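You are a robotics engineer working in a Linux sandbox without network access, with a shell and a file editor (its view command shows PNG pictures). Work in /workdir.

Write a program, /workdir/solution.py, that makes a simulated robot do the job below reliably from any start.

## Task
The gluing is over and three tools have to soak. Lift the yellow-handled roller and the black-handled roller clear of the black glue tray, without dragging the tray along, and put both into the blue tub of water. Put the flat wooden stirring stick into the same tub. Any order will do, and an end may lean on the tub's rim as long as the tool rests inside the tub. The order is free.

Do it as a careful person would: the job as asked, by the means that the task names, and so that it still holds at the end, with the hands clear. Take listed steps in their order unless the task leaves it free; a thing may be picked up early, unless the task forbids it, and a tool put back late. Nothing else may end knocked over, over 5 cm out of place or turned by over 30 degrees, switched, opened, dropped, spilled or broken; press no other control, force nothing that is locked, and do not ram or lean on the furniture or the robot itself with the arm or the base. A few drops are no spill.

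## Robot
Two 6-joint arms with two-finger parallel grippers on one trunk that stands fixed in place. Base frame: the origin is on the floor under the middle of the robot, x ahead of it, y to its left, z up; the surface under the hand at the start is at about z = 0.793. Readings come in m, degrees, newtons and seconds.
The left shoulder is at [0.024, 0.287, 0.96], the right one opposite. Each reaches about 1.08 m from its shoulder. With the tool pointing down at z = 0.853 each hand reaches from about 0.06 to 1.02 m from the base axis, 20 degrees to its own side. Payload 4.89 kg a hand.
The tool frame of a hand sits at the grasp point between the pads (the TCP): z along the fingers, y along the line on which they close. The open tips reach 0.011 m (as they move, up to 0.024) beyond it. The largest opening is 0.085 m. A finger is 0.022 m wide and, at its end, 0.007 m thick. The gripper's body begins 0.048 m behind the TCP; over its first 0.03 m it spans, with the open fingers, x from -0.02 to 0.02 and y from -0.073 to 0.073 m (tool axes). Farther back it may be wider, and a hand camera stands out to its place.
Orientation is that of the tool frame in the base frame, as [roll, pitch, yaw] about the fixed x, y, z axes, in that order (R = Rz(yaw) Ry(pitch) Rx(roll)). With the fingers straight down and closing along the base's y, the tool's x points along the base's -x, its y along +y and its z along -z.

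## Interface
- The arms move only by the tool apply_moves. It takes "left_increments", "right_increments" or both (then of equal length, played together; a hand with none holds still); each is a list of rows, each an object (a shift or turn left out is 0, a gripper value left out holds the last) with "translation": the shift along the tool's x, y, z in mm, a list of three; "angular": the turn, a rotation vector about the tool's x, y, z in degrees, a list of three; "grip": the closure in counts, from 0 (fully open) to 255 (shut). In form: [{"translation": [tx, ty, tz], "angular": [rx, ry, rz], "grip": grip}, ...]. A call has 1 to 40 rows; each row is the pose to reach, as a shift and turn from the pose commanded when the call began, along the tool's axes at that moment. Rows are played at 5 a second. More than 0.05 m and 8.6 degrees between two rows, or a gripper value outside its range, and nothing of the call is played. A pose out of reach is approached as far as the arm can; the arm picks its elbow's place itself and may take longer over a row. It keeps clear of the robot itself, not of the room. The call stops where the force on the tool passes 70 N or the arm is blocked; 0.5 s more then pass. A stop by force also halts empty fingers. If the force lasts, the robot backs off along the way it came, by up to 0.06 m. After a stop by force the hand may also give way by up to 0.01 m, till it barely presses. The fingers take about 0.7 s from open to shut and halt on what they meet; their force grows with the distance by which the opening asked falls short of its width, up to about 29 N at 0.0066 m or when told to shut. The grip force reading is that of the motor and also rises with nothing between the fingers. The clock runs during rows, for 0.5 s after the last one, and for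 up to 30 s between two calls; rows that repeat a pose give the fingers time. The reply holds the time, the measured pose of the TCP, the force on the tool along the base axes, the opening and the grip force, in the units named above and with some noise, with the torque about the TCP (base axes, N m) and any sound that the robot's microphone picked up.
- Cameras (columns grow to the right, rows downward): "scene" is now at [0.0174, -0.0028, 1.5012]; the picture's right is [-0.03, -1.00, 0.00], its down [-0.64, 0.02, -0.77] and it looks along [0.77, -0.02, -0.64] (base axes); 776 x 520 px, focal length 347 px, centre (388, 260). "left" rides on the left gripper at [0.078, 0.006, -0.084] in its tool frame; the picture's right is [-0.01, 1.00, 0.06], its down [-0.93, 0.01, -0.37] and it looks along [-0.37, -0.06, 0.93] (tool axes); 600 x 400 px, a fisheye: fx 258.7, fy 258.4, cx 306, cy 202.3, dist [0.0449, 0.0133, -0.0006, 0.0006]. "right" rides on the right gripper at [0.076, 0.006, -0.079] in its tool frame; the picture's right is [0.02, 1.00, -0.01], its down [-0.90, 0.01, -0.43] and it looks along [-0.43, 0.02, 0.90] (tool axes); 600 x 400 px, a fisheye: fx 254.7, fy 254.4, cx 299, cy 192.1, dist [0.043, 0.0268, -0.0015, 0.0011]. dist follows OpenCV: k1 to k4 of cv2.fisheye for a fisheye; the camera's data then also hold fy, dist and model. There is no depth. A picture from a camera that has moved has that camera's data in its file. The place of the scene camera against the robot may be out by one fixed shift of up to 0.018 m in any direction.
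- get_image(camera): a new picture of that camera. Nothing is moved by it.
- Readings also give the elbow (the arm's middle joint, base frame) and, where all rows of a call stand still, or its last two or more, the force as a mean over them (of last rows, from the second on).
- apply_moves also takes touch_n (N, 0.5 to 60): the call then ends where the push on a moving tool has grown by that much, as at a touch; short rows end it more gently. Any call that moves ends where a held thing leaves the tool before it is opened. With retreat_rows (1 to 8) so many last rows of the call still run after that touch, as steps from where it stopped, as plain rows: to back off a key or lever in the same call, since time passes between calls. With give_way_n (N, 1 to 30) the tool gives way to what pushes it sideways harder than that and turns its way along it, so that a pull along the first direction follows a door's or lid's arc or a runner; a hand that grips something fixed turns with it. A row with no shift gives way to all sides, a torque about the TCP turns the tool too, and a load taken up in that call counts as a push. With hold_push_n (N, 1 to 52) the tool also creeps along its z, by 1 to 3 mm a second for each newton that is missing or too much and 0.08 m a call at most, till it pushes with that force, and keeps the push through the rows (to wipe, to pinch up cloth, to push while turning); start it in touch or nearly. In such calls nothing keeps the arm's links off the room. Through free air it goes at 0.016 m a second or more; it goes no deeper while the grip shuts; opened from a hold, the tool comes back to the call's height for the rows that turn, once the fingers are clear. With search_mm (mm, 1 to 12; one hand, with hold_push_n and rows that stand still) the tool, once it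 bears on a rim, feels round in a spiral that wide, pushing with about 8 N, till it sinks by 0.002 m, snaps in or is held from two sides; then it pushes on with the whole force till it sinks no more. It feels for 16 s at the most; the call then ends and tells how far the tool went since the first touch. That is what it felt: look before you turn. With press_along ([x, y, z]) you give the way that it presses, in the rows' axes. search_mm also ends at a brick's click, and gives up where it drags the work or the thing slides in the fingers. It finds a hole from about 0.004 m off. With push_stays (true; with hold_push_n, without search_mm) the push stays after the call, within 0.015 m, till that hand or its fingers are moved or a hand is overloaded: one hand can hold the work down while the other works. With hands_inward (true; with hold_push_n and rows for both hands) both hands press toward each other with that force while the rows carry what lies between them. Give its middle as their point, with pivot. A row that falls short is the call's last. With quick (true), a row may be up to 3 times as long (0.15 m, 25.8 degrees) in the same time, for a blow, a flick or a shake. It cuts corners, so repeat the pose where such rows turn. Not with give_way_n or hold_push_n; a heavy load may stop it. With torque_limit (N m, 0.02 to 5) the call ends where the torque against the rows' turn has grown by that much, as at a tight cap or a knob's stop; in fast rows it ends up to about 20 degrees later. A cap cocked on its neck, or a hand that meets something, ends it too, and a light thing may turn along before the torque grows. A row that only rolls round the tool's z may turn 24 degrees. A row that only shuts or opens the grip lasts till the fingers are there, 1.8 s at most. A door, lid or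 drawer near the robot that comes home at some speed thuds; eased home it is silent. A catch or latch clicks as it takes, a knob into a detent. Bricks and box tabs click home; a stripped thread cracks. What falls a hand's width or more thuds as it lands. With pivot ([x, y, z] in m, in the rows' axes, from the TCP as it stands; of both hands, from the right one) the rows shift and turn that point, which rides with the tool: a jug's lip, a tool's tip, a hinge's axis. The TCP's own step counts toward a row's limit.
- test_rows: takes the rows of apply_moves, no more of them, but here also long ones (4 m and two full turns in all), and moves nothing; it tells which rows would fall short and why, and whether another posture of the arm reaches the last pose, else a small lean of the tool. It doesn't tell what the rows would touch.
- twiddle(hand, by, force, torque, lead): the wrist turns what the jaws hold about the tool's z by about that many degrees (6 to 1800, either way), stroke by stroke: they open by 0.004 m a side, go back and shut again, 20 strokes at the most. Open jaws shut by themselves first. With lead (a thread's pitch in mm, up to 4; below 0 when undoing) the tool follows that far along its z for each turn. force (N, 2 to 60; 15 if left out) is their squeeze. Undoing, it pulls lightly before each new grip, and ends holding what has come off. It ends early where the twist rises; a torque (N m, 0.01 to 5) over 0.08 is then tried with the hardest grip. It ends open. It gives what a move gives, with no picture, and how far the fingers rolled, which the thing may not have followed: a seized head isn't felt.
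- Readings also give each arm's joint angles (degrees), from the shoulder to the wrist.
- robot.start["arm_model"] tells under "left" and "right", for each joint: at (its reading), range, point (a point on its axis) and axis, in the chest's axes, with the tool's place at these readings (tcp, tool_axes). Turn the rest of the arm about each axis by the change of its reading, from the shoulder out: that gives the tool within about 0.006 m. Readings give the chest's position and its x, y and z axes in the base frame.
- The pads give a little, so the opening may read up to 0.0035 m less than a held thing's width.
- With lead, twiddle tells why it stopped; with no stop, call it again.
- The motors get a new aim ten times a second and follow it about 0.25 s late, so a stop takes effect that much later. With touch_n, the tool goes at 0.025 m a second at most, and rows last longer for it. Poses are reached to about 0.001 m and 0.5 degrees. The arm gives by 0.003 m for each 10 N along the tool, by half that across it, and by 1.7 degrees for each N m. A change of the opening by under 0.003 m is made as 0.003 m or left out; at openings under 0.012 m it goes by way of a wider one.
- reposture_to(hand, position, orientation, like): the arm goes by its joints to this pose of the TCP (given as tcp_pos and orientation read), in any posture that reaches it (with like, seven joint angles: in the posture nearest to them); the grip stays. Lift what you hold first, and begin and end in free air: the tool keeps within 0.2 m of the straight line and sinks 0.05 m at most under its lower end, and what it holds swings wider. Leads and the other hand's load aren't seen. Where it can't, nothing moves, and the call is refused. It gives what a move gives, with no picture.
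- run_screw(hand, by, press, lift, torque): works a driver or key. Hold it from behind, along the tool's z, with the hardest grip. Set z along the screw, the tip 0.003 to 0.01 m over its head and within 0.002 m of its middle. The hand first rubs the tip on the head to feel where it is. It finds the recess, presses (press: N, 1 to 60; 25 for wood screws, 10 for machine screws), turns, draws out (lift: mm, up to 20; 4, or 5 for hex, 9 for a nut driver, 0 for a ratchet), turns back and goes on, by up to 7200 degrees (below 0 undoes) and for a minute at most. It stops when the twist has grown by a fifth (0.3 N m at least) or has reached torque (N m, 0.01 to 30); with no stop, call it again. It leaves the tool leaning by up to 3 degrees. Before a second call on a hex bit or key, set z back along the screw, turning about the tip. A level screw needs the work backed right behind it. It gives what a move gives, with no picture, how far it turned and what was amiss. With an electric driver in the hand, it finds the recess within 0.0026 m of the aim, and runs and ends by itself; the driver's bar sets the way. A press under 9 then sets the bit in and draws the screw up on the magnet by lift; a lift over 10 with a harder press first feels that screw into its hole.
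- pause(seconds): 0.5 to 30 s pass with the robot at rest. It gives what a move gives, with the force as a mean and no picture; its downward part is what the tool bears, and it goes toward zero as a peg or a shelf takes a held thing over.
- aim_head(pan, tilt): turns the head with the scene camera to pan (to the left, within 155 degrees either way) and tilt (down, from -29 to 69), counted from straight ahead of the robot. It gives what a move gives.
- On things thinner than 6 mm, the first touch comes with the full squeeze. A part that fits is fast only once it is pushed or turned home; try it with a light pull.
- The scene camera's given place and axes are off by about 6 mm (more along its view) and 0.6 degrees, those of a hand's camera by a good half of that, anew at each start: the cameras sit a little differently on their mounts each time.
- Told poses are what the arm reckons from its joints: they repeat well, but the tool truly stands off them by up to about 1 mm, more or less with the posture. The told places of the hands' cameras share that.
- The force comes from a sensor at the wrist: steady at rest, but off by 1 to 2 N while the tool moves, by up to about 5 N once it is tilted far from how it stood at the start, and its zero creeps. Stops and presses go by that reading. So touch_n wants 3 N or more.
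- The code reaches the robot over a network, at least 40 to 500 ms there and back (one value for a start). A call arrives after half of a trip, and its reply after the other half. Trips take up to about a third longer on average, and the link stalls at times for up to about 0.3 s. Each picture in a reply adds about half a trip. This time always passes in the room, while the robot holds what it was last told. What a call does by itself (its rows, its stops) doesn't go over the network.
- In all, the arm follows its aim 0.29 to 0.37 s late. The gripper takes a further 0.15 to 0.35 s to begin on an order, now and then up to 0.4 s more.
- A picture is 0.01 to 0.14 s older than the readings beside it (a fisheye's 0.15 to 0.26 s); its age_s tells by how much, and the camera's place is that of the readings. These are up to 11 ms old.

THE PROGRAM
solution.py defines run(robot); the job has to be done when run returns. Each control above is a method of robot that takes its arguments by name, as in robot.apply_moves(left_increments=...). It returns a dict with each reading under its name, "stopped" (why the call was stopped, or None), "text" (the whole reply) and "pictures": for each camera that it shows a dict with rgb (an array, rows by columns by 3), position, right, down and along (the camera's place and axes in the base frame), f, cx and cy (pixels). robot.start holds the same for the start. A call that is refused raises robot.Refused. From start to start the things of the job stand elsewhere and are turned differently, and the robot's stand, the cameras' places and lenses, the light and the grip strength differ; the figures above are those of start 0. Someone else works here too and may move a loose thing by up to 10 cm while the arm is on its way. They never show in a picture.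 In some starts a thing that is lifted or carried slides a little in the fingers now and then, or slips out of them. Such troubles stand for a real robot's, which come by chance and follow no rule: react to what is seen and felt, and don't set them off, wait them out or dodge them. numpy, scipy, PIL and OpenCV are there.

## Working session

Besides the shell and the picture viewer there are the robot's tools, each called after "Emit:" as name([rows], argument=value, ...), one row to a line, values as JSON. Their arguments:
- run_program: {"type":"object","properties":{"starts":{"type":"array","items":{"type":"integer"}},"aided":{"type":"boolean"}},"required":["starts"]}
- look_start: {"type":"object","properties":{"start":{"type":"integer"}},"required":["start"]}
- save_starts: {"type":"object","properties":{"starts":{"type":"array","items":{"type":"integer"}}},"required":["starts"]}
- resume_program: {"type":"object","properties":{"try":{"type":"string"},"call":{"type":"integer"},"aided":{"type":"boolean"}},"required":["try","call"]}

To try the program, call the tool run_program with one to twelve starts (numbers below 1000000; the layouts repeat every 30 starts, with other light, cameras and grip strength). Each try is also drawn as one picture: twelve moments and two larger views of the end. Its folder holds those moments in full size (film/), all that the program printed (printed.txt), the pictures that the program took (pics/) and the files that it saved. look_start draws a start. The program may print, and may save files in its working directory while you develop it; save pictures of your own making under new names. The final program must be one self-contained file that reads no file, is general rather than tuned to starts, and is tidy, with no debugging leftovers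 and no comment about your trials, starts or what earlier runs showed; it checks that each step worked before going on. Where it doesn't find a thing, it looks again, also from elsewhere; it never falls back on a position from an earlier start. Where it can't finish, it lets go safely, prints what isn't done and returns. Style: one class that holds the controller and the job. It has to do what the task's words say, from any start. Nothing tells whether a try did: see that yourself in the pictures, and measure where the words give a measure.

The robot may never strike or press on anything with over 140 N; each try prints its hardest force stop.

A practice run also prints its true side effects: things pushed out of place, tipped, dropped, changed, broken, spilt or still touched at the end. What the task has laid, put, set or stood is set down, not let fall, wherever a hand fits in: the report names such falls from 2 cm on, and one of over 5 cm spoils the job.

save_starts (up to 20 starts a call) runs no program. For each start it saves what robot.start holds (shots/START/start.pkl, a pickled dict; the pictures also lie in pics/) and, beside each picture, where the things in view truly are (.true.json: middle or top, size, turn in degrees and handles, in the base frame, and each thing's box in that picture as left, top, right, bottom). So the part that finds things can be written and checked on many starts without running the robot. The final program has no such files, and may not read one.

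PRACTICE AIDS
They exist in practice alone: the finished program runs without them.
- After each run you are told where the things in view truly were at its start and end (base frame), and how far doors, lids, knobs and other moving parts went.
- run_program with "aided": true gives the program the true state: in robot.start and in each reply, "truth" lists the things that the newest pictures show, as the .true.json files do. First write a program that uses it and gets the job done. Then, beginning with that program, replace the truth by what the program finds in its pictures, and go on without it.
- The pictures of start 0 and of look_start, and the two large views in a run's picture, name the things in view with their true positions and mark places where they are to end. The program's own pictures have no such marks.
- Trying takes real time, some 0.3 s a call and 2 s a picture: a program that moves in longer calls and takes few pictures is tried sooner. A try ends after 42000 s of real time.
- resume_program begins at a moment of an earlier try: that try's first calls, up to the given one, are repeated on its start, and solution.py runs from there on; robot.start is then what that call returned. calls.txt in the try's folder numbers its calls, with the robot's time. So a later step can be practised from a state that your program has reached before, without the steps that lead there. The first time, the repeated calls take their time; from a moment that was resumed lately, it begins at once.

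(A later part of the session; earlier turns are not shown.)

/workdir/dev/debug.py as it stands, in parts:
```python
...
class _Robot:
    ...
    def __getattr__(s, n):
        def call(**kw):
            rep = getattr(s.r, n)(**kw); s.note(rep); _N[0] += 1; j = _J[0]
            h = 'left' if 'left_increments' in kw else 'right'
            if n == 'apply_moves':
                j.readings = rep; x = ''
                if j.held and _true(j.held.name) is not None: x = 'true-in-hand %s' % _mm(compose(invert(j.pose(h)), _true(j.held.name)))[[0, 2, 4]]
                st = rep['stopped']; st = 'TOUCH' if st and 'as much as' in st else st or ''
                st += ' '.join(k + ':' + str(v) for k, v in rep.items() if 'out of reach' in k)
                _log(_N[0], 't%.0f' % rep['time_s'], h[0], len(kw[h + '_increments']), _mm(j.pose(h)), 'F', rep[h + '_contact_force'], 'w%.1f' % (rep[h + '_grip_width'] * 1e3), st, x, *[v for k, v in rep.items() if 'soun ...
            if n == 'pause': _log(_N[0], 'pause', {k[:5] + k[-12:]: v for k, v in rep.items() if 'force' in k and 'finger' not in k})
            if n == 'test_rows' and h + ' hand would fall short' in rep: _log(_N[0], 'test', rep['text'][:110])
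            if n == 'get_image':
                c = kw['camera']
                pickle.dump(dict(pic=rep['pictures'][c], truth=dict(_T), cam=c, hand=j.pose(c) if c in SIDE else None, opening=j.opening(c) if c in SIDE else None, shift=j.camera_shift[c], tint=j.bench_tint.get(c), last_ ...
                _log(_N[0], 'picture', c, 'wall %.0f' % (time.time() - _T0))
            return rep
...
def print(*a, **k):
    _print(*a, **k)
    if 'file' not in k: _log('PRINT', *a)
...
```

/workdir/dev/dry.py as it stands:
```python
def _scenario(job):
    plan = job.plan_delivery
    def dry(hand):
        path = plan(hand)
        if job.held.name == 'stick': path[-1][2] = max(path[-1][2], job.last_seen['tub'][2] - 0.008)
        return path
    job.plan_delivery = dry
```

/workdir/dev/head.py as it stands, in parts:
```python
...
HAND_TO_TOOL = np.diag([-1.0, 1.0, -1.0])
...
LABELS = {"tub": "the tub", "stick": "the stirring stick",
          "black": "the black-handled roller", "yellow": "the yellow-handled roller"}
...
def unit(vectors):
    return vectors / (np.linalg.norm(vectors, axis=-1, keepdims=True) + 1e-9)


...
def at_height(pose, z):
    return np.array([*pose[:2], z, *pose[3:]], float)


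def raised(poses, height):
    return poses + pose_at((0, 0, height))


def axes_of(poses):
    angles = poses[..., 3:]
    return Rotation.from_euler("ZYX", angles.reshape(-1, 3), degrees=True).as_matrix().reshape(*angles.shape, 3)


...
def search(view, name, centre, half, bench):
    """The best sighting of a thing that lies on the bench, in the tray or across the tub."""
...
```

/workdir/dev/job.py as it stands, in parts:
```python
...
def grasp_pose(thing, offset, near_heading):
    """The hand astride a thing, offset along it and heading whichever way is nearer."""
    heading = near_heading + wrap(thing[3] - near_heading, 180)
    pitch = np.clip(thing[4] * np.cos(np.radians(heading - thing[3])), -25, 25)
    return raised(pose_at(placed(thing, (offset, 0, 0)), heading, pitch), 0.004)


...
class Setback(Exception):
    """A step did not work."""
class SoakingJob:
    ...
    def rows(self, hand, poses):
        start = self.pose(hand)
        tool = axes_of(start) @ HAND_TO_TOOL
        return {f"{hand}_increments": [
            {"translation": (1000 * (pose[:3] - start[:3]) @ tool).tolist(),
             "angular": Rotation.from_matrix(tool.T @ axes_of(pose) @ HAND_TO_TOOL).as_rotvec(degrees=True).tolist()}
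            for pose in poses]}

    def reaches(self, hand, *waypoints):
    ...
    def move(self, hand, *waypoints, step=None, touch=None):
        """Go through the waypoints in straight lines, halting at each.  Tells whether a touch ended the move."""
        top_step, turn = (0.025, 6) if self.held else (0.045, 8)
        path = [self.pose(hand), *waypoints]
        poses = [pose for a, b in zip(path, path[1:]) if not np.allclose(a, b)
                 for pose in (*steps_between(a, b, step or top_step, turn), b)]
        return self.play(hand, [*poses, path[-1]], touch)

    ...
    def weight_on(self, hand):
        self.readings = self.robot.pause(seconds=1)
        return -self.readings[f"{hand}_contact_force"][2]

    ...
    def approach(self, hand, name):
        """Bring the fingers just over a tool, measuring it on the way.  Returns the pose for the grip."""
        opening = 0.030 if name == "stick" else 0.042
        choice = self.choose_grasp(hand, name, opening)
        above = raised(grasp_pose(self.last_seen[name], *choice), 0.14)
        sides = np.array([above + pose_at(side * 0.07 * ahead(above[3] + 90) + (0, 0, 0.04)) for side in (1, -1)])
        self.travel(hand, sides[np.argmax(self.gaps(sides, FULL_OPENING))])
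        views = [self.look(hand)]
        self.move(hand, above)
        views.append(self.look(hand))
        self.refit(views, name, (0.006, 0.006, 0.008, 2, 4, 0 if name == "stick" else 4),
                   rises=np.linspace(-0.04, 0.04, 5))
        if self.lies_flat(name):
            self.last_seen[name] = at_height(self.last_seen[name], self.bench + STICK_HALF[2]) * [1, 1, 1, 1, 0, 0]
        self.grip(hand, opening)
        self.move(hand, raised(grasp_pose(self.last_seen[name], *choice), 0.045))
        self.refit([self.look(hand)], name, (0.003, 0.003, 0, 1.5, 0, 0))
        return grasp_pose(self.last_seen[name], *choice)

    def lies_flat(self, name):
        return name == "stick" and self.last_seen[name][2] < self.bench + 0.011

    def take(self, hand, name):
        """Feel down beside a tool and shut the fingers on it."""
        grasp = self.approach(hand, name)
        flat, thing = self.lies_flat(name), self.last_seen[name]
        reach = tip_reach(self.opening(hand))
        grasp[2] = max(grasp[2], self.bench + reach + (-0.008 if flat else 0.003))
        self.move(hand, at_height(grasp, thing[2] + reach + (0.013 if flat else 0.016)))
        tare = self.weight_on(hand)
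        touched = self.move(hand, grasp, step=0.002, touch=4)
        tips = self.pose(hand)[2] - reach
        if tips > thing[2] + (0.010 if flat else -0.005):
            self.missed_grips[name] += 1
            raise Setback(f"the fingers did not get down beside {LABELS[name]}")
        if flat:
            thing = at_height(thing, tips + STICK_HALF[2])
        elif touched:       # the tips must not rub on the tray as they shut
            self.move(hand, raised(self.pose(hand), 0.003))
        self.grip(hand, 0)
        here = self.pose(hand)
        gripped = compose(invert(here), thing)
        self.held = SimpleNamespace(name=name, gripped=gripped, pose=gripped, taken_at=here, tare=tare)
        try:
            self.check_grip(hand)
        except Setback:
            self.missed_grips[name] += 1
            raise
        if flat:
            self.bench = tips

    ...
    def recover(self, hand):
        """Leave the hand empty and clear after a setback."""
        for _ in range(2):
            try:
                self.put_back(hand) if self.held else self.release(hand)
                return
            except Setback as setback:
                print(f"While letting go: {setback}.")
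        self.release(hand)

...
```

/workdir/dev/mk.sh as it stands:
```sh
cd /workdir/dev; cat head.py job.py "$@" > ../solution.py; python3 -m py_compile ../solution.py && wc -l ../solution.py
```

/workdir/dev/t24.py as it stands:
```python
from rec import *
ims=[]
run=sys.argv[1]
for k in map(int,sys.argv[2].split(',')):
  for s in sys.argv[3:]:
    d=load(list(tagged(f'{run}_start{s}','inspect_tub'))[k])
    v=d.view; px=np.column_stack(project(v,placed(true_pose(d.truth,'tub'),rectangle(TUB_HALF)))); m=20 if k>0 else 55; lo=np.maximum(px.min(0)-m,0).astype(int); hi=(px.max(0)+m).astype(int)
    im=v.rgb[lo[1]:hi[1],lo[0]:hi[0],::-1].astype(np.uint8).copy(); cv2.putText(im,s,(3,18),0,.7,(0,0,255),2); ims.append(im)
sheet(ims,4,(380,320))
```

```bash
cd /workdir; v(){ sed -E 's/ +/ /g' runs/025_start$1/log.txt | grep -v picture | cut -c1-${2:-150}; }; v 123 | grep -B12 "PRINT Setback: stopped"; echo; v 127 | grep -B7 "comes up"; echo; v 18 200| grep -A16 "watch_load yellow" | head -17 | cut -c1-4,36-; grep -h pause runs/025_start18/log.txt
```

```text
 SEE inspect_tub tub ok [530.5 104.4 876.9 55.3 0. 0. ] e0.98 c0.96 s0.66 err [-1.5 -0.6 -0.1 0.3 0. ]
 SEE contents black NO [697.6 147.7 916.9 180.5 25.5 48.8] e0.37 c0.99 s1.00 err [ -4.9 -40.6 104.6 -102.5 23.5]
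 SEE contents yellow NO [368.8 87.6 905.2 -27. 23. 76.6] e0.57 c1.00 s0.50 err [-366.7 -121.4 52.8 -26. 21. ]
 SEE contents stick ok [529.4 108.7 828.5 -90.9 -6.9 0. ] e0.96 c0.99 s1.00 err [-0.6 2.7 -2.5 -0.9 -6.9]
80 t190 l 10 [ 690. 211.9 1126.1 -0.1 0.1 0.1] F [0.5, 0.2, -1.0] w85.1 
 SEE find black ok [701.6 184.4 809.2 -76.6 -1.1 0.5] e0.74 c0.84 s1.00 err [-1. -4. -3.1 0.4 -3.1]
 SEE find black ok [701.6 184.4 809.2 -76.6 -1.1 0.5] e0.74 c0.84 s1.00 err [-1. -4. -3.1 0.4 -3.1]
83 t196 l 18 [763.8 224.8 992.6 -76.5 -1.3 0.1] F [0.5, 0.2, -0.6] w85.1 
85 t198 l 4 [695.6 208.7 953.8 -76.5 -1.2 -0.2] F [1.0, 0.5, -0.7] w85.1 
 SEE refit black ok [701.9 185.8 804.7 -77.2 -1.8 -2.3] e0.67 c0.80 s0.97 err [-0.7 -2.6 -7.6 -0.2 -3.8]
87 t201 l 2 [695.7 208.7 953.7 -76.5 -1.2 -0.2] F [1.0, 0.6, -0.3] w42.5 
88 t202 l 5 [695.7 208.7 882.6 -77. -1.4 -0.2] F [-0.5, -0.6, 0.5] w42.5 stopped in row 4 (left hand): the force on the tool passed its limit at 101 N
PRINT Setback: stopped in row 4 (left hand): the force on the tool passed its limit at 101 N (the readings are from after the stop); the commanded pos

 SEE refit black ok [594. 172.6 822.1 -71. -11.7 -19.5] e0.70 c0.86 s0.73 err [-17.9 17.5 -71. 10. -61.7]
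92 t236 l 3 [586.4 196.1 860. -71.2 -11.5 0.3] F [0.2, -0.5, 0.0] w42.2 
93 pause {'left_ontact_force': [0.3, -0.1, 0.5], 'left_t_mean force': [0.14, -0.05, 0.38], 'rightontact_force': [-0.4, 0.3, -0.7], 'rightt_mean force'
94 t242 l 17 [586.4 196.1 832.1 -71.1 -11.7 -0.2] F [0.4, 0.2, 0.7] w42.2 
95 t244 l 2 [586.5 196.1 832.4 -71. -11.7 -0.1] F [0.7, 0.3, 1.1] w17.3 
96 t247 l 9 [585.7 196.2 856.9 -71.1 -11.6 -0.2] F [0.5, 0.3, -1.2] w17.3 true-in-hand [58.8 50.4 61.4]
97 pause {'left_ontact_force': [0.7, 0.4, -1.8], 'left_t_mean force': [0.38, 0.32, -1.44], 'rightontact_force': [-0.6, 0.6, -0.7], 'rightt_mean force'
PRINT Setback: something comes up with the black-handled roller.

 SEE8 -6.8 1.3 -0. -0.6] e0.77 c0.95 s0.36 
 SEE75.4 -25.1 0. 0. ] e0.83 c0.78 s0.44 err [-3.3 0.1 1.4 -0.1 0. ]
104 : row 6, 7, 8, 9 (row 6: joint 6 at its end (1 is at the shoulder); short by 0.013 m
105 : row 7, 8, 9, 10 (row 7: joint 6 at its end (1 is at the shoulder); short by 0.003 
106 : row 6, 7, 8, 9 (row 6: joint 6 at its end (1 is at the shoulder); short by 0.018 m
107 : row 6, 7, 8, 9 (row 6: joint 6 at its end (1 is at the shoulder); short by 0.004 m
108 : row 6, 7, 8, 9 (row 6: joint 6 at its end (1 is at the shoulder); short by 0.021 m
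109 : row 6, 7, 8, 9 (row 6: joint 6 at its end (1 is at the shoulder); short by 0.004 m
110 : row 6, 7, 8, 9 (row 6: joint 6 at its end (1 is at the shoulder); short by 0.008 m
111 : row 7, 8, 9, 10 (row 7: joint 6 at its end (1 is at the shoulder); short by 0.002 
112 : row 6, 7, 8, 9 (row 6: joint 6 at its end (1 is at the shoulder); short by 0.024 m
113 : row 6, 7, 8, 9 (row 6: joint 6 at its end (1 is at the shoulder); short by 0.005 m
115 43.2 17.6 -0.2] F [-0.4, -0.5, -0.1] w17.3 true-in-hand [ 26.9 -11.4 4.4]
 SEE -9. -0.1 4. -0.7] e0.88 c1.00 s0.38 
 SEE5.4 -25. 0. 0. ] e0.80 c0.77 s0.48 err [-2.8 0. 1.4 0. 0. ]
118 : row 2, 3, 4, 5, 6, 7 (row 2: joint 6 at its end (1 is at the shoulder); short by 0
119 : row 7, 8, 9, 10, 11, 12 (row 7: joint 6 at its end (1 is at the shoulder); short b
28 pause {'left_ontact_force': [0.2, -0.2, 0.4], 'left_t_mean force': [0.12, -0.24, 0.33], 'rightontact_force': [-0.5, -0.2, 0.3], 'rightt_mean force': [-0.54, -0.41, 0.26]}
65 pause {'left_ontact_force': [-0.3, 0.0, 0.9], 'left_t_mean force': [-0.42, -0.06, 0.88], 'rightontact_force': [0.4, -0.3, 0.2], 'rightt_mean force': [0.17, -0.08, 0.32]}
69 pause {'left_ontact_force': [-0.2, -0.1, -0.3], 'left_t_mean force': [-0.26, 0.09, -0.54], 'rightontact_force': [0.0, 0.0, 0.5], 'rightt_mean force': [0.16, -0.1, 0.34]}
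97 pause {'left_ontact_force': [-0.1, 0.2, 0.7], 'left_t_mean force': [-0.04, 0.07, 0.52], 'rightontact_force': [0.1, 0.1, -0.4], 'rightt_mean force': [-0.03, -0.07, -0.19]}
101 pause {'left_ontact_force': [0.2, -0.1, -0.5], 'left_t_mean force': [0.18, -0.04, -0.76], 'rightontact_force': [0.0, -0.2, -0.2], 'rightt_mean force': [-0.1, -0.07, -0.25]}
```

```bash
cd /workdir/dev; python3 t24.py 025 -1 122 127 129 136
```

```text
(no output)
```

View /workdir/dev/m1.png

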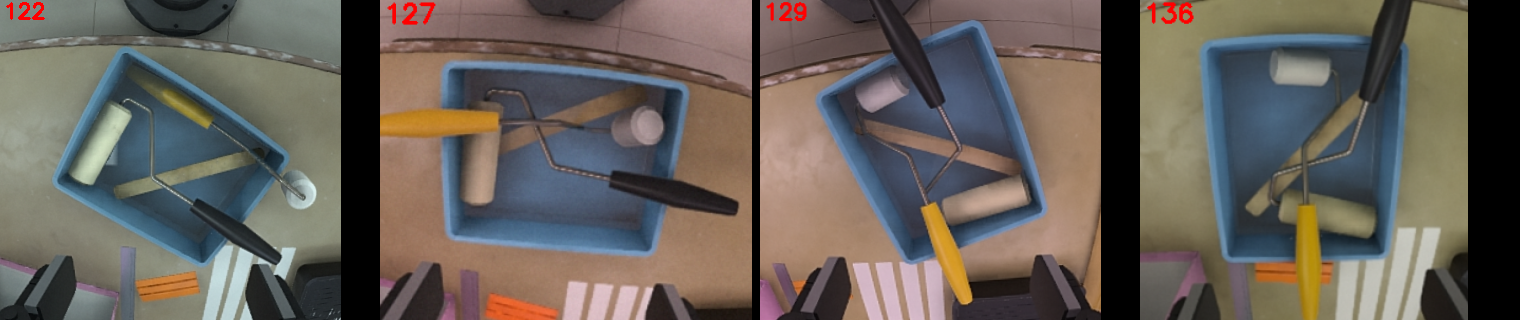

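```bash
cd /workdir; python3 - <<'E'
import glob,re
for lf in sorted(glob.glob('runs/0[012]*/log.txt')):
    t0=None; prev=''
    for l in open(lf):
        m=re.match(r'\d+ t(\d+) ([lr]) (\d+) \[([^]]*)\] F .*? w([\d.]+)',l)
        if not m: continue
        if m[3]=='2' and float(m[5])<25: t0=int(m[1]); z0=float(m[4].split()[2]); hist=[]
        h=re.search(r'true-in-hand \[([^]]*)\]',l)
        if h and t0: hist.append('/'.join('%.0f'%float(x) for x in h[1].split()))
        if 'held thing left' in l: print(lf[5:-8],m[2],'after',int(m[1])-t0,'s, dz %.0f'%(float(m[4].split()[2])-z0),re.search(r'row \d+',l)[0],'of',m[3],hist)
E
```

```text
017_start32 r after 13 s, dz 5 row 12 of 38 ['1/-17/-10', '0/-27/-7']
017_start32 r after 14 s, dz 21 row 3 of 7 ['1/-17/-10', '0/-27/-7']
017_start48 r after 29 s, dz 12 row 2 of 7 ['2/-22/-0', '2/-17/12', '3/-12/-10', '5/-26/-1']
021_start109 r after 17 s, dz 7 row 33 of 33 ['2/-22/-0', '3/-19/36', '3/-30/8']
021_start18 r after 17 s, dz 7 row 33 of 33 ['4/-22/0', '4/-18/-13', '4/-31/-8']
021_start18 r after 24 s, dz 9 row 5 of 32 ['3/-18/-14', '2/-14/3', '2/-8/18', '1/-33/-12']
024_start102 r after 23 s, dz 6 row 26 of 32 ['0/-22/0', '2/-17/36', '2/-14/19', '-1/-28/2']
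024_start102 r after 23 s, dz 7 row 1 of 32 ['3/-18/36', '3/-14/19', '8/-28/-13', '7/-29/-12']
024_start95 r after 5 s, dz 10 row 9 of 33 ['1/-23/-0', '3/-33/14']
025_start122 r after 24 s, dz 9 row 6 of 32 ['2/-18/36', '2/-13/19', '1/-8/-8', '1/-32/16']
025_start48 r after 29 s, dz 10 row 16 of 32 ['3/-22/0', '3/-19/-13', '3/-15/3', '2/-10/18', '5/-33/21']
```

```bash
cd /workdir/dev && python3 - <<'E'
s=open('job.py').read()
def rep(a,b):
    global s
    assert s.count(a)==1,(s.count(a),a)
    s=s.replace(a,b)
rep('''        start = self.pose(hand)
        tool = axes_of(start) @ HAND_TO_TOOL
        return {f"{hand}_increments": [
            {"translation": (1000 * (pose[:3] - start[:3]) @ tool).tolist(),
             "angular": Rotation.from_matrix(tool.T @ axes_of(pose) @ HAND_TO_TOOL).as_rotvec(degrees=True).tolist()}
            for pose in poses]}
''','''        """The poses as shifts and turns in the tool's axes; a turn runs on past the half circle."""
        start = self.pose(hand)
        tool = axes_of(start) @ HAND_TO_TOOL
        rows, turn = [], np.zeros(3)
        for pose in poses:
            short = Rotation.from_matrix(tool.T @ axes_of(pose) @ HAND_TO_TOOL).as_rotvec(degrees=True)
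            turn = min(short, short - 360 * unit(short), key=lambda option: np.linalg.norm(option - turn))
            rows.append({"translation": (1000 * (pose[:3] - start[:3]) @ tool).tolist(), "angular": turn.tolist()})
        return {f"{hand}_increments": rows}
''')
rep('''        return -self.readings[f"{hand}_contact_force"][2]''','''        return -self.readings[f"{hand}_mean force"][2]''')
rep('''        self.move(hand, raised(grasp_pose(self.last_seen[name], *choice), 0.045))
''','''        self.close_in(hand, name, raised(grasp_pose(self.last_seen[name], *choice), 0.045))
''')
rep('''        self.move(hand, at_height(grasp, thing[2] + reach + (0.013 if flat else 0.016)))
''','''        self.close_in(hand, name, at_height(grasp, thing[2] + reach + (0.013 if flat else 0.016)))
''')
rep('''    def lies_flat(self, name):''','''    def close_in(self, hand, name, pose):
        if self.move(hand, pose, touch=8):
            raise self.miss(name, f"something is in the way over {LABELS[name]}")

    def miss(self, name, reason):
        """The setback of a grip that has failed."""
        self.missed_grips[name] += 1
        return Setback(reason)

    def lies_flat(self, name):''')
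rep('''            self.missed_grips[name] += 1
            raise Setback(f"the fingers did not''','''            raise self.miss(name, f"the fingers did not''')
rep('''            self.missed_grips[name] += 1
            raise Setback(f"something comes up''','''            raise self.miss(name, f"something comes up''')
rep('''        except Setback:
            self.missed_grips[name] += 1
            raise
''','''        except Setback as setback:
            raise self.miss(name, setback) from None
''')
open('job.py','w').write(s)
d=open('debug.py').read()
d=d.replace("{k[:5] + k[-12:]: v for k, v in rep.items() if 'force' in k and 'finger' not in k}","{k: v[2] for k, v in rep.items() if 'mean force' in k}")
open('debug.py','w').write(d)
E
sh mk.sh debug.py dry.py; grep -n "^1[0-9][0-9] " ../runs/025_start18/calls.txt | head -3; grep -B1 "SEE find yellow" ../runs/025_start18/log.txt | head -2 | cut -c1-60
```

```text
1303 ../solution.py
100:100 226.4 s apply_moves
101:101 228.1 s pause
102:102 228.2 s get_image
87 picture left wall 354
   SEE find yellow ok [721.6 219.7 850.9  -0.6   3.4   2.2] 
```

Emit:
run_program(starts=[18,48,78,137,135,132], aided=true)

```text
start 18: the program ran to its end; ended at 424 s after 171 calls; force stops 0; side effects: stirring stick was let fall 3 cm into its place; picture: runs/026_start18/film.png
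truly, at the start (base frame, m): yellow glue roller middle [0.79, 0.208, 0.847], turned -91.0 degrees; rinsing tub middle [0.502, 0.047, 0.834], turned -25.0 degrees; black glue roller middle [0.791, 0.302, 0.847], turned -91.0 degrees; stirring stick middle [0.537, -0.363, 0.796], turned 154.0 degrees; plain gift box middle [0.842, -0.288, 0.93], turned -92.0 degrees; orange squeegee middle [0.741, -0.044, 0.797], turned -84.0 degrees
truly, at the end (base frame, m): yellow glue roller middle [0.529, 0.005, 0.862], turned 55.0 degrees; rinsing tub middle [0.502, 0.047, 0.834], turned -25.0 degrees; black glue roller middle [0.464, 0.069, 0.868], turned -117.0 degrees; stirring stick middle [0.484, 0.048, 0.829], turned 112.0 degrees; paper scrap middle [0.453, 0.615, 0.798], its own corners [[0.463, 0.626, 0.798], [0.438, 0.621, 0.797], [0.442, 0.604, 0.797], [0.467, 0.609, 0.798]], 100% lying open; spray bottle trigger middle [0.812, -0.739, 1.02], turned to -0.0 degrees (shut 0.0, open 20.0); order card middle [0.698, -0.614, 0.795], turned -89.0 degrees; cardboard glue board middle [0.71, 0.623, 0.799], turned -92.0 degrees; rubber stamp middle [0.711, -0.495, 0.833], turned -92.0 degrees; order card middle [0.694, -0.749, 0.795], turned -96.0 degrees; ribbon drawer middle [0.566, -0.53, 0.696], slid to 0.0 (shut 0.0, open 0.3); tool drawer middle [0.598, 0.544, 0.696], slid to 0.0 (shut 0.0, open 0.3)
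truly, parts that move: tool drawer slides from 0 (shut) to 300 (open) mm: 0 at the start, 0 to 0 on the way, 0 at the end; spray bottle trigger turns from 0 (shut) to 20 (open) degrees: -0 at the start, -0 to -0 on the way, -0 at the end; ribbon drawer slides from 0 (shut) to 300 (open) mm: 0 at the start, 0 to 0 on the way, 0 at the end; stationery drawer slides from 0 (shut) to 300 (open) mm: 0 at the start, 0 to 0 on the way, 0 at the end; top drawer unit drawer slides from 0 (shut) to 455 (open) mm: 0 at the start, 0 to 0 on the way, 0 at the end; roller nap turns from 0 (shut) to 360 (open) degrees: -1.5 at the start, -34.7 to -1.5 on the way, -34.7 at the end; roller nap turns from 0 (shut) to 360 (open) degrees: -1.6 at the start, -1.6 to -1.6 on the way, -1.6 at the end; roller nap turns from 0 (shut) to 360 (open) degrees: -1.5 at the start, -1.6 to -1.5 on the way, -1.6 at the end
Setback: the stirring stick is not in the fingers.
Setback: the stirring stick is not in the fingers.
All three tools are in the tub.

start 48: the program ran to its end; ended at 306 s after 119 calls; force stops 0; side effects: stirring stick was let fall 3 cm into its place; picture: runs/026_start48/film.png
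truly, at the start (base frame, m): yellow glue roller middle [0.79, 0.208, 0.847], turned -91.0 degrees; rinsing tub middle [0.502, 0.047, 0.834], turned -25.0 degrees; black glue roller middle [0.791, 0.302, 0.847], turned -91.0 degrees; stirring stick middle [0.537, -0.363, 0.796], turned 154.0 degrees; plain gift box middle [0.843, -0.288, 0.93], turned -92.0 degrees; orange squeegee middle [0.741, -0.044, 0.797], turned -84.0 degrees; steel spacing ruler middle [0.847, -0.115, 0.795], turned -2.0 degrees; paper strip middle [0.847, 0.035, 0.795], its own corners [[0.682, 0.026, 0.795], [1.012, 0.019, 0.795], [1.012, 0.044, 0.795], [0.682, 0.051, 0.795]], 100% lying open; stationery drawer middle [0.581, -0.018, 0.696], slid to 0.0 (shut 0.0, open 0.3); paper strip middle [0.848, 0.069, 0.795], its own corners [[0.683, 0.062, 0.795], [1.012, 0.051, 0.795], [1.013, 0.076, 0.795], [0.683, 0.087, 0.795]], 100% lying open; rubber stamp middle [0.711, -0.494, 0.833], turned -92.0 degrees
truly, at the end (base frame, m): yellow glue roller middle [0.527, 0.006, 0.862], turned 57.0 degrees; rinsing tub middle [0.502, 0.047, 0.834], turned -25.0 degrees; black glue roller middle [0.471, 0.068, 0.866], turned -115.0 degrees; stirring stick middle [0.497, 0.045, 0.829], turned 116.0 degrees; paper scrap middle [0.452, 0.615, 0.798], its own corners [[0.463, 0.626, 0.798], [0.438, 0.621, 0.797], [0.442, 0.604, 0.797], [0.467, 0.609, 0.798]], 100% lying open; spray bottle trigger middle [0.813, -0.739, 1.02], turned to -0.0 degrees (shut 0.0, open 20.0); order card middle [0.698, -0.614, 0.795], turned -89.0 degrees; cardboard glue board middle [0.71, 0.623, 0.799], turned -92.0 degrees; rubber stamp middle [0.711, -0.494, 0.833], turned -92.0 degrees; order card middle [0.694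, -0.749, 0.795], turned -96.0 degrees; ribbon drawer middle [0.566, -0.53, 0.696], slid to 0.0 (shut 0.0, open 0.3)
truly, parts that move: stationery drawer slides from 0 (shut) to 300 (open) mm: 0 at the start, 0 to 0 on the way, 0 at the end; tool drawer slides from 0 (shut) to 300 (open) mm: 0 at the start, 0 to 0 on the way, 0 at the end; spray bottle trigger turns from 0 (shut) to 20 (open) degrees: -0 at the start, -0 to -0 on the way, -0 at the end; ribbon drawer slides from 0 (shut) to 300 (open) mm: 0 at the start, 0 to 0 on the way, 0 at the end; top drawer unit drawer slides from 0 (shut) to 455 (open) mm: 0 at the start, 0 to 0 on the way, 0 at the end; roller nap turns from 0 (shut) to 360 (open) degrees: -1.5 at the start, -11.7 to -0.7 on the way, -11.7 at the end; roller nap turns from 0 (shut) to 360 (open) degrees: -1.6 at the start, -1.6 to -1.6 on the way, -1.6 at the end; roller nap turns from 0 (shut) to 360 (open) degrees: -1.5 at the start, -1.5 to -1.5 on the way, -1.5 at the end
All three tools are in the tub.

start 78: the program ran to its end; ended at 299 s after 120 calls; force stops 0; side effects: stirring stick was let fall 3 cm into its place; picture: runs/026_start78/film.png
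truly, at the start (base frame, m): yellow glue roller middle [0.79, 0.208, 0.847], turned -91.0 degrees; rinsing tub middle [0.502, 0.047, 0.834], turned -25.0 degrees; black glue roller middle [0.791, 0.302, 0.847], turned -91.0 degrees; stirring stick middle [0.537, -0.363, 0.796], turned 154.0 degrees; orange squeegee middle [0.741, -0.044, 0.797], turned -84.0 degrees; plain gift box middle [0.842, -0.288, 0.93], turned -92.0 degrees; stationery drawer middle [0.581, -0.018, 0.696], slid to 0.0 (shut 0.0, open 0.3); glue tray middle [0.889, 0.27, 0.817], turned -91.0 degrees
truly, at the end (base frame, m): yellow glue roller middle [0.525, 0.006, 0.863], turned 61.0 degrees; rinsing tub middle [0.502, 0.047, 0.834], turned -25.0 degrees; black glue roller middle [0.472, 0.069, 0.866], turned -115.0 degrees; stirring stick middle [0.5, 0.045, 0.829], turned 117.0 degrees; paper scrap middle [0.453, 0.615, 0.798], its own corners [[0.463, 0.626, 0.798], [0.438, 0.621, 0.797], [0.442, 0.604, 0.797], [0.467, 0.609, 0.798]], 100% lying open; spray bottle trigger middle [0.812, -0.739, 1.02], turned to -0.0 degrees (shut 0.0, open 20.0); order card middle [0.698, -0.614, 0.795], turned -89.0 degrees; rubber stamp middle [0.711, -0.495, 0.833], turned -92.0 degrees; cardboard glue board middle [0.71, 0.623, 0.799], turned -92.0 degrees; order card middle [0.694, -0.749, 0.795], turned -96.0 degrees; ribbon drawer middle [0.566, -0.53, 0.696], slid to 0.0 (shut 0.0, open 0.3)
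truly, parts that move: stationery drawer slides from 0 (shut) to 300 (open) mm: 0 at the start, 0 to 0 on the way, 0 at the end; tool drawer slides from 0 (shut) to 300 (open) mm: 0 at the start, 0 to 0 on the way, 0 at the end; spray bottle trigger turns from 0 (shut) to 20 (open) degrees: -0 at the start, -0 to -0 on the way, -0 at the end; ribbon drawer slides from 0 (shut) to 300 (open) mm: 0 at the start, 0 to 0 on the way, 0 at the end; top drawer unit drawer slides from 0 (shut) to 455 (open) mm: 0 at the start, 0 to 0 on the way, 0 at the end; roller nap turns from 0 (shut) to 360 (open) degrees: -1.5 at the start, -4.8 to -1.1 on the way, -4.8 at the end; roller nap turns from 0 (shut) to 360 (open) degrees: -1.6 at the start, -1.6 to -1.6 on the way, -1.6 at the end; roller nap turns from 0 (shut) to 360 (open) degrees: -1.5 at the start, -1.5 to -1.5 on the way, -1.5 at the end
All three tools are in the tub.

start 137: the program ran to its end; ended at 310 s after 135 calls; force stops 0; side effects: stirring stick was let fall 3 cm into its place; picture: runs/026_start137/film.png
truly, at the start (base frame, m): yellow glue roller middle [0.826, 0.266, 0.858], turned -88.0 degrees; rinsing tub middle [0.547, 0.233, 0.845], turned 63.0 degrees; black glue roller middle [0.823, 0.36, 0.858], turned -88.0 degrees; stirring stick middle [0.692, -0.286, 0.807], turned -7.0 degrees; orange squeegee middle [0.827, 0.003, 0.808], turned -33.0 degrees; stationery drawer middle [0.645, 0.018, 0.707], slid to 0.0 (shut 0.0, open 0.3)
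truly, at the end (base frame, m): yellow glue roller middle [0.505, 0.209, 0.873], turned -34.0 degrees; rinsing tub middle [0.547, 0.233, 0.845], turned 63.0 degrees; black glue roller middle [0.57, 0.262, 0.877], turned 153.0 degrees; stirring stick middle [0.547, 0.232, 0.84], turned -66.0 degrees; paper scrap middle [0.458, 0.636, 0.808], its own corners [[0.468, 0.648, 0.808], [0.443, 0.641, 0.808], [0.448, 0.624, 0.808], [0.473, 0.632, 0.808]], 100% lying open; cardboard glue board middle [0.714, 0.668, 0.81], turned -86.0 degrees; roller nap middle [0.549, 0.318, 0.845], turned to -11.5 degrees (shut 0.0, open 360.0); tool drawer middle [0.609, 0.579, 0.707], slid to 0.0 (shut 0.0, open 0.3)
truly, parts that move: stationery drawer slides from 0 (shut) to 300 (open) mm: 0 at the start, 0 to 0 on the way, 0 at the end; tool drawer slides from 0 (shut) to 300 (open) mm: 0 at the start, 0 to 0 on the way, 0 at the end; roller nap turns from 0 (shut) to 360 (open) degrees: -1.5 at the start, -1.5 to -1.5 on the way, -1.5 at the end; roller nap turns from 0 (shut) to 360 (open) degrees: -1.6 at the start, -1.6 to -1.2 on the way, -1.2 at the end; ribbon drawer slides from 0 (shut) to 300 (open) mm: 0 at the start, 0 to 0 on the way, 0 at the end; spray bottle trigger turns from 0 (shut) to 20 (open) degrees: -0 at the start, -0 to -0 on the way, -0 at the end; top drawer unit drawer slides from 0 (shut) to 455 (open) mm: 0 at the start, 0 to 0 on the way, 0 at the end; roller nap turns from 0 (shut) to 360 (open) degrees: -1.5 at the start, -11.5 to -1.5 on the way, -11.5 at the end
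Setback: the stirring stick is not where it was seen.
All three tools are in the tub.

start 135: the program ran to its end; ended at 273 s after 119 calls; force stops 0; side effects: stirring stick was let fall 3 cm into its place; picture: runs/026_start135/film.png
truly, at the start (base frame, m): yellow glue roller middle [0.835, 0.249, 0.845], turned -87.0 degrees; rinsing tub middle [0.56, 0.1, 0.832], turned -7.0 degrees; black glue roller middle [0.83, 0.343, 0.845], turned -87.0 degrees; stirring stick middle [0.599, -0.424, 0.794], turned -172.0 degrees
truly, at the end (base frame, m): yellow glue roller middle [0.596, 0.067, 0.86], turned 74.0 degrees; rinsing tub middle [0.56, 0.1, 0.832], turned -7.0 degrees; black glue roller middle [0.522, 0.108, 0.864], turned -99.0 degrees; stirring stick middle [0.555, 0.096, 0.827], turned -140.0 degrees; paper scrap middle [0.461, 0.63, 0.795], its own corners [[0.471, 0.642, 0.795], [0.447, 0.634, 0.795], [0.452, 0.618, 0.795], [0.476, 0.626, 0.795]], 100% lying open; cardboard glue board middle [0.717, 0.662, 0.796], turned -86.0 degrees
truly, parts that move: stationery drawer slides from 0 (shut) to 300 (open) mm: 0 at the start, 0 to 0 on the way, 0 at the end; spray bottle trigger turns from 0 (shut) to 20 (open) degrees: -0 at the start, -0 to -0 on the way, -0 at the end; ribbon drawer slides from 0 (shut) to 300 (open) mm: 0 at the start, 0 to 0 on the way, 0 at the end; top drawer unit drawer slides from 0 (shut) to 455 (open) mm: 0 at the start, 0 to 0 on the way, 0 at the end; roller nap turns from 0 (shut) to 360 (open) degrees: -1.5 at the start, -40.9 to -1.3 on the way, -40 at the end; roller nap turns from 0 (shut) to 360 (open) degrees: -1.6 at the start, -1.6 to -1.6 on the way, -1.6 at the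 end; roller nap turns from 0 (shut) to 360 (open) degrees: -1.5 at the start, -1.5 to -1.5 on the way, -1.5 at the end; tool drawer slides from 0 (shut) to 300 (open) mm: 0 at the start, 0 to 0 on the way, 0 at the end
All three tools are in the tub.

start 132: the program ran to its end; ended at 407 s after 173 calls; force stops 0; side effects: stirring stick was let fall 3 cm into its place; picture: runs/026_start132/film.png
truly, at the start (base frame, m): yellow glue roller middle [0.794, 0.191, 0.848], turned -91.0 degrees; rinsing tub middle [0.514, -0.146, 0.835], turned -55.0 degrees; black glue roller middle [0.795, 0.285, 0.848], turned -91.0 degrees; stirring stick middle [0.566, -0.425, 0.797], turned -15.0 degrees; plain gift box middle [0.842, -0.309, 0.931], turned -92.0 degrees; orange squeegee middle [0.755, -0.058, 0.798], turned -69.0 degrees; glue tray middle [0.893, 0.253, 0.818], turned -91.0 degrees; rubber stamp middle [0.709, -0.515, 0.834], turned -92.0 degrees; steel spacing ruler middle [0.848, -0.136, 0.796], turned -3.0 degrees; roller nap middle [0.916, 0.295, 0.844], turned to -1.6 degrees (shut 0.0, open 360.0); roller nap middle [0.915, 0.201, 0.844], turned to -1.5 degrees (shut 0.0, open 360.0)
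truly, at the end (base frame, m): yellow glue roller middle [0.51, -0.196, 0.864], turned 31.0 degrees; rinsing tub middle [0.514, -0.146, 0.835], turned -55.0 degrees; black glue roller middle [0.495, -0.113, 0.867], turned -147.0 degrees; stirring stick middle [0.517, -0.15, 0.83], turned -4.0 degrees; paper scrap middle [0.458, 0.597, 0.798], its own corners [[0.469, 0.608, 0.798], [0.444, 0.603, 0.798], [0.447, 0.586, 0.798], [0.473, 0.591, 0.798]], 100% lying open; spray bottle trigger middle [0.809, -0.76, 1.02], turned to -0.0 degrees (shut 0.0, open 20.0); order card middle [0.695, -0.634, 0.795], turned -89.0 degrees; rubber stamp middle [0.709, -0.515, 0.834], turned -92.0 degrees; cardboard glue board middle [0.716, 0.603, 0.8], turned -92.0 degrees; order card middle [0.69, -0.769, 0.795], turned -96.0 degrees; ribbon drawer middle [0.564, -0.549, 0.697], slid to 0.0 (shut 0.0, open 0.3)
truly, parts that move: roller nap turns from 0 (shut) to 360 (open) degrees: -1.6 at the start, -1.6 to -1.2 on the way, -1.2 at the end; roller nap turns from 0 (shut) to 360 (open) degrees: -1.5 at the start, -1.5 to -1.5 on the way, -1.5 at the end; spray bottle trigger turns from 0 (shut) to 20 (open) degrees: -0 at the start, -0 to -0 on the way, -0 at the end; ribbon drawer slides from 0 (shut) to 300 (open) mm: 0 at the start, 0 to 0 on the way, 0 at the end; stationery drawer slides from 0 (shut) to 300 (open) mm: 0 at the start, 0 to 0 on the way, 0 at the end; top drawer unit drawer slides from 0 (shut) to 455 (open) mm: 0 at the start, 0 to 0 on the way, 0 at the end; tool drawer slides from 0 (shut) to 300 (open) mm: 0 at the start, 0 to 0 on the way, 0 at the end; roller nap turns from 0 (shut) to 360 (open) degrees: -0.8 at the start, -0.8 to -0.8 on the way,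 -0.8 at the end
Setback: the stirring stick is not in the fingers.
Setback: the stirring stick is not where it was seen.
All three tools are in the tub.
```

```bash
cd /workdir; python3 - <<'E'
import glob,re
rows=[]
for lf in sorted(glob.glob('runs/02[1456]*/log.txt')):
    hist=None
    for l in open(lf):
        m=re.match(r'\d+ t(\d+) (r) (\d+) \[([^]]*)\] F .*? w([\d.]+)',l)
        if not m: continue
        w=float(m[5]); p=[float(x) for x in m[4].split()]
        if m[3]=='2' and w<25: hist=['h%.0f r%.1f'%(p[3],p[5])]
        h=re.search(r'true-in-hand \[([^]]*)\]',l)
        if hist and (w>25 or w<2): rows.append((int(lf.split('start')[1][:-8])%30,lf[5:8],'LOST' if w<2 else 'ok  ',' '.join(hist))); hist=None
        if h and hist and len(hist)<8 and (int(m[3])>29 or len(hist)>1): v=[float(x) for x in h[1].split()]; hist.append('%.0f/%.1f'%(v[1],w)+('/%.0f'%v[2] if abs(p[4])<1 else ''))
for r in sorted(rows):
    if r[0] in (2,12,18,19,5,4,0,8): print(*r)
E
```

```text
0 024 ok   h78 r0.3 -20/18.0 -17/18.0 -14/18.0 -13/17.7 -12/17.7/4 -13/17.7 -13/17.7
2 021 ok   h68 r0.2 -17/18.0 -15/18.0 -11/17.6 -9/17.6 -8/17.6/7 -8/17.6 -8/17.6
2 025 LOST h69 r-0.0 -18/18.0 -13/17.5 -8/17.5
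2 025 ok   h69 r-0.0 -18/18.0 -13/17.5 -8/17.5 -7/17.5 -7/17.5/5 -8/17.5 -8/17.5
4 021 ok   h-88 r0.2 -18/18.1 -14/17.6 -9/17.6 -9/17.6 -9/17.6/8 -11/17.6 -10/17.6
4 024 ok   h-87 r-0.0 -18/18.1 -16/18.1 -12/17.6 -9/17.6 -8/17.6/6 -11/17.6 -11/17.6
4 024 ok   h-87 r0.1 -21/18.0 -18/18.0 -15/18.0 -12/17.6 -12/17.6/3 -12/17.6 -12/17.6
5 021 ok   h-65 r-0.1 -17/18.0 -15/18.0 -11/17.5 -9/17.5 -9/17.5/5 -9/17.5 -9/17.5
5 021 ok   h-65 r0.2 -18/18.1 -14/17.5 -9/17.5 -7/17.5 -6/17.5/5 -7/17.5 -7/17.5
5 024 LOST h-65 r0.0
5 024 ok   h-64 r-0.1 -18/18.0 -16/18.0 -12/17.6 -11/17.6 -10/17.6/6 -11/17.6 -11/17.6
5 024 ok   h-81 r0.1 -17/18.1 -14/17.5 -10/17.5 -7/17.5 -7/17.5/6 -7/17.5 -7/17.5
8 021 ok   h-23 r0.0 -17/18.0 -13/17.7 -9/17.7 -6/17.7 -7/17.7/5 -10/17.7 -10/17.7
8 025 ok   h-23 r-0.0 -20/18.0 -17/18.0 -13/17.5 -12/17.5 -12/17.5/6 -12/17.5 -12/17.5
12 021 ok   h-12 r-0.1 -17/17.9 -14/17.6 -9/17.6 -6/17.6 -6/17.6/5 -7/17.6 -7/17.6
12 024 LOST h-15 r0.0 -17/17.9 -14/17.6
12 024 LOST h-45 r-0.0 -18/17.9 -14/17.6 -28/17.1
12 024 ok   h-45 r0.0 -19/17.9 -14/17.6 -9/17.6 -6/17.6 -6/17.6/5 -6/17.6 -6/17.6
12 026 LOST h-15 r-0.0
12 026 ok   h-44 r-0.1
12 026 ok   h-44 r-0.2 -19/17.9 -14/17.6 -11/17.6 -10/17.6 -9/17.6/6 -10/17.6 -10/17.6
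18 021 LOST h-26 r-0.1 -18/18.1
18 021 LOST h-56 r-0.2 -18/18.1 -14/17.7 -8/17.7
18 021 ok   h-26 r0.1 -19/18.0 -14/17.6 -9/17.6 -9/17.6 -10/17.6 -10/17.6 -10/17.6
18 021 ok   h-56 r-0.2 -18/18.1 -13/17.7 -9/17.7 -7/17.7 -6/17.7/6 -8/17.7 -8/17.7
18 024 ok   h-26 r0.1 -19/18.1 -13/17.7 -8/17.7 -6/17.7 -7/17.7/5 -7/17.7 -7/17.7
18 024 ok   h-28 r-0.2 -18/18.0 -14/17.6 -12/17.6 -9/17.6 -8/17.6/8 -8/17.6 -9/17.6
18 025 LOST h-26 r0.0 -19/18.0 -15/17.6 -10/17.6
18 025 ok   h-26 r0.2 -18/18.1 -14/17.7 -10/17.7 -8/17.7 -8/17.7/6 -10/17.7 -10/17.7
18 025 ok   h-55 r-0.0 -19/18.0 -13/17.6 -8/17.6 -7/17.6 -7/17.6/5 -9/17.6 -9/17.6
18 026 LOST h-26 r-0.0
18 026 LOST h-53 r-0.1 -17/18.1 -14/17.7 -8/17.7 -6/17.7 -6/17.7/5
18 026 ok   h-26 r-0.0 -18/18.0 -14/17.6 -9/17.6 -9/17.6 -10/17.6/7 -9/17.6 -9/17.6
18 026 ok   h-26 r-0.2 -18/18.2 -14/17.5 -9/17.5 -7/17.5 -7/17.5/5 -8/17.5 -7/17.5
18 026 ok   h-53 r-0.2 -18/18.1 -16/18.1 -10/17.7 -8/17.7 -8/17.7/6 -8/17.7 -8/17.7
19 021 LOST h12 r-0.3 -19/18.0
19 021 ok   h-4 r0.1 -18/18.0 -15/17.6 -11/17.6 -9/17.6 -9/17.6/6 -9/17.6 -10/17.6
19 024 ok   h12 r-0.2 -17/18.0 -14/17.6 -8/17.6 -7/17.6 -6/17.6/5 -6/17.6 -6/17.6
```

```bash
cd /workdir; sed -E 's/ +/ /g' runs/026_start18/log.txt | grep -v picture | sed 's/; the commanded pose is now the measured one//' | cut -c1-190 | grep -B5 "not in the fingers"; sed -E 's/ +/ /g' runs/017_start32/log.txt | grep -v picture | sed 's/; the commanded pose is now the measured one//' | cut -c1-190 | grep -B4 "not in the fingers"
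```

```text
27 t63 r 3 [ 534.9 -362. 834.2 -26.1 0. 0. ] F [-0.3, 0.0, 0.2] w29.6 
28 pause {'left_mean force': 0.21, 'right_mean force': -0.03}
29 t68 r 14 [ 534.8 -362.1 817.9 -26.1 0. 0. ] F [-0.3, -0.5, 1.0] w29.6 TOUCH 
30 t69 r 2 [ 534.9 -361.9 818.5 -26.3 0. -0. ] F [0.0, 0.0, 2.1] w18.1 
31 t72 r 9 [ 534.2 -362.2 825.5 -56.4 0.1 -0.1] F [0.3, 0.0, -0.5] w0.0 stopped in row 9 (right hand): the held thing left the tool true-in-hand [ 3.4 -29.5 0.1]
PRINT Setback: the stirring stick is not in the fingers.
--
56 t150 r 32 [ 520.9 -377.2 826.9 -52.6 9. -0.4] F [0.1, 0.3, -0.6] w17.7 true-in-hand [ 3.2 -6.5 23. ]
57 t152 r 4 [ 518.1 -374.1 830.5 -53. -0.2 0.2] F [-0.1, -0.4, -0.2] w17.7 true-in-hand [ 2.6 -6.5 4.8]
 SEE watch_load stick ok [ 3. -0.3 -9.2 0. 5.5 0.1] e0.79 c0.89 s0.70 
 SEE watch_tub tub ok [499.2 47.1 875.4 -24.8 0. 0. ] e0.92 c0.83 s0.43 err [-2.8 0.1 1.4 0.2 0. ]
61 t156 r 29 [ 511.9 -231.1 918.8 -53. -1.5 -0.3] F [-0.2, -0.2, 0.1] w0.0 stopped in row 11 (right hand): the held thing left the tool true-in-hand [ 45.3 -124.2 -1.5] thud
PRINT Setback: the stirring stick is not in the fingers.
27 t55 r 14 [ 596.6 -419.7 813.4 68. 0.2 0.1] F [-0.2, -0.2, 0.3] w30.0 TOUCH 
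28 t56 r 2 [ 596.7 -420. 814.1 68. 0.3 0.1] F [0.7, -0.6, 2.1] w18.0 
29 t65 r 39 [ 598.1 -414.9 817.5 67.9 10.9 -0.2] F [0.0, 0.1, -0.1] w18.0 true-in-hand [ 0.8 -16.6 -9.9]
30 t69 r 38 [ 598.3 -418.2 818.7 67.8 6.9 0.1] F [-0.4, -0.1, 0.5] w0.0 stopped in row 12 (right hand): the held thing left the tool true-in-hand [ 0.5 -26.8 -6.9]
PRINT Setback: the stirring stick is not in the fingers.
```

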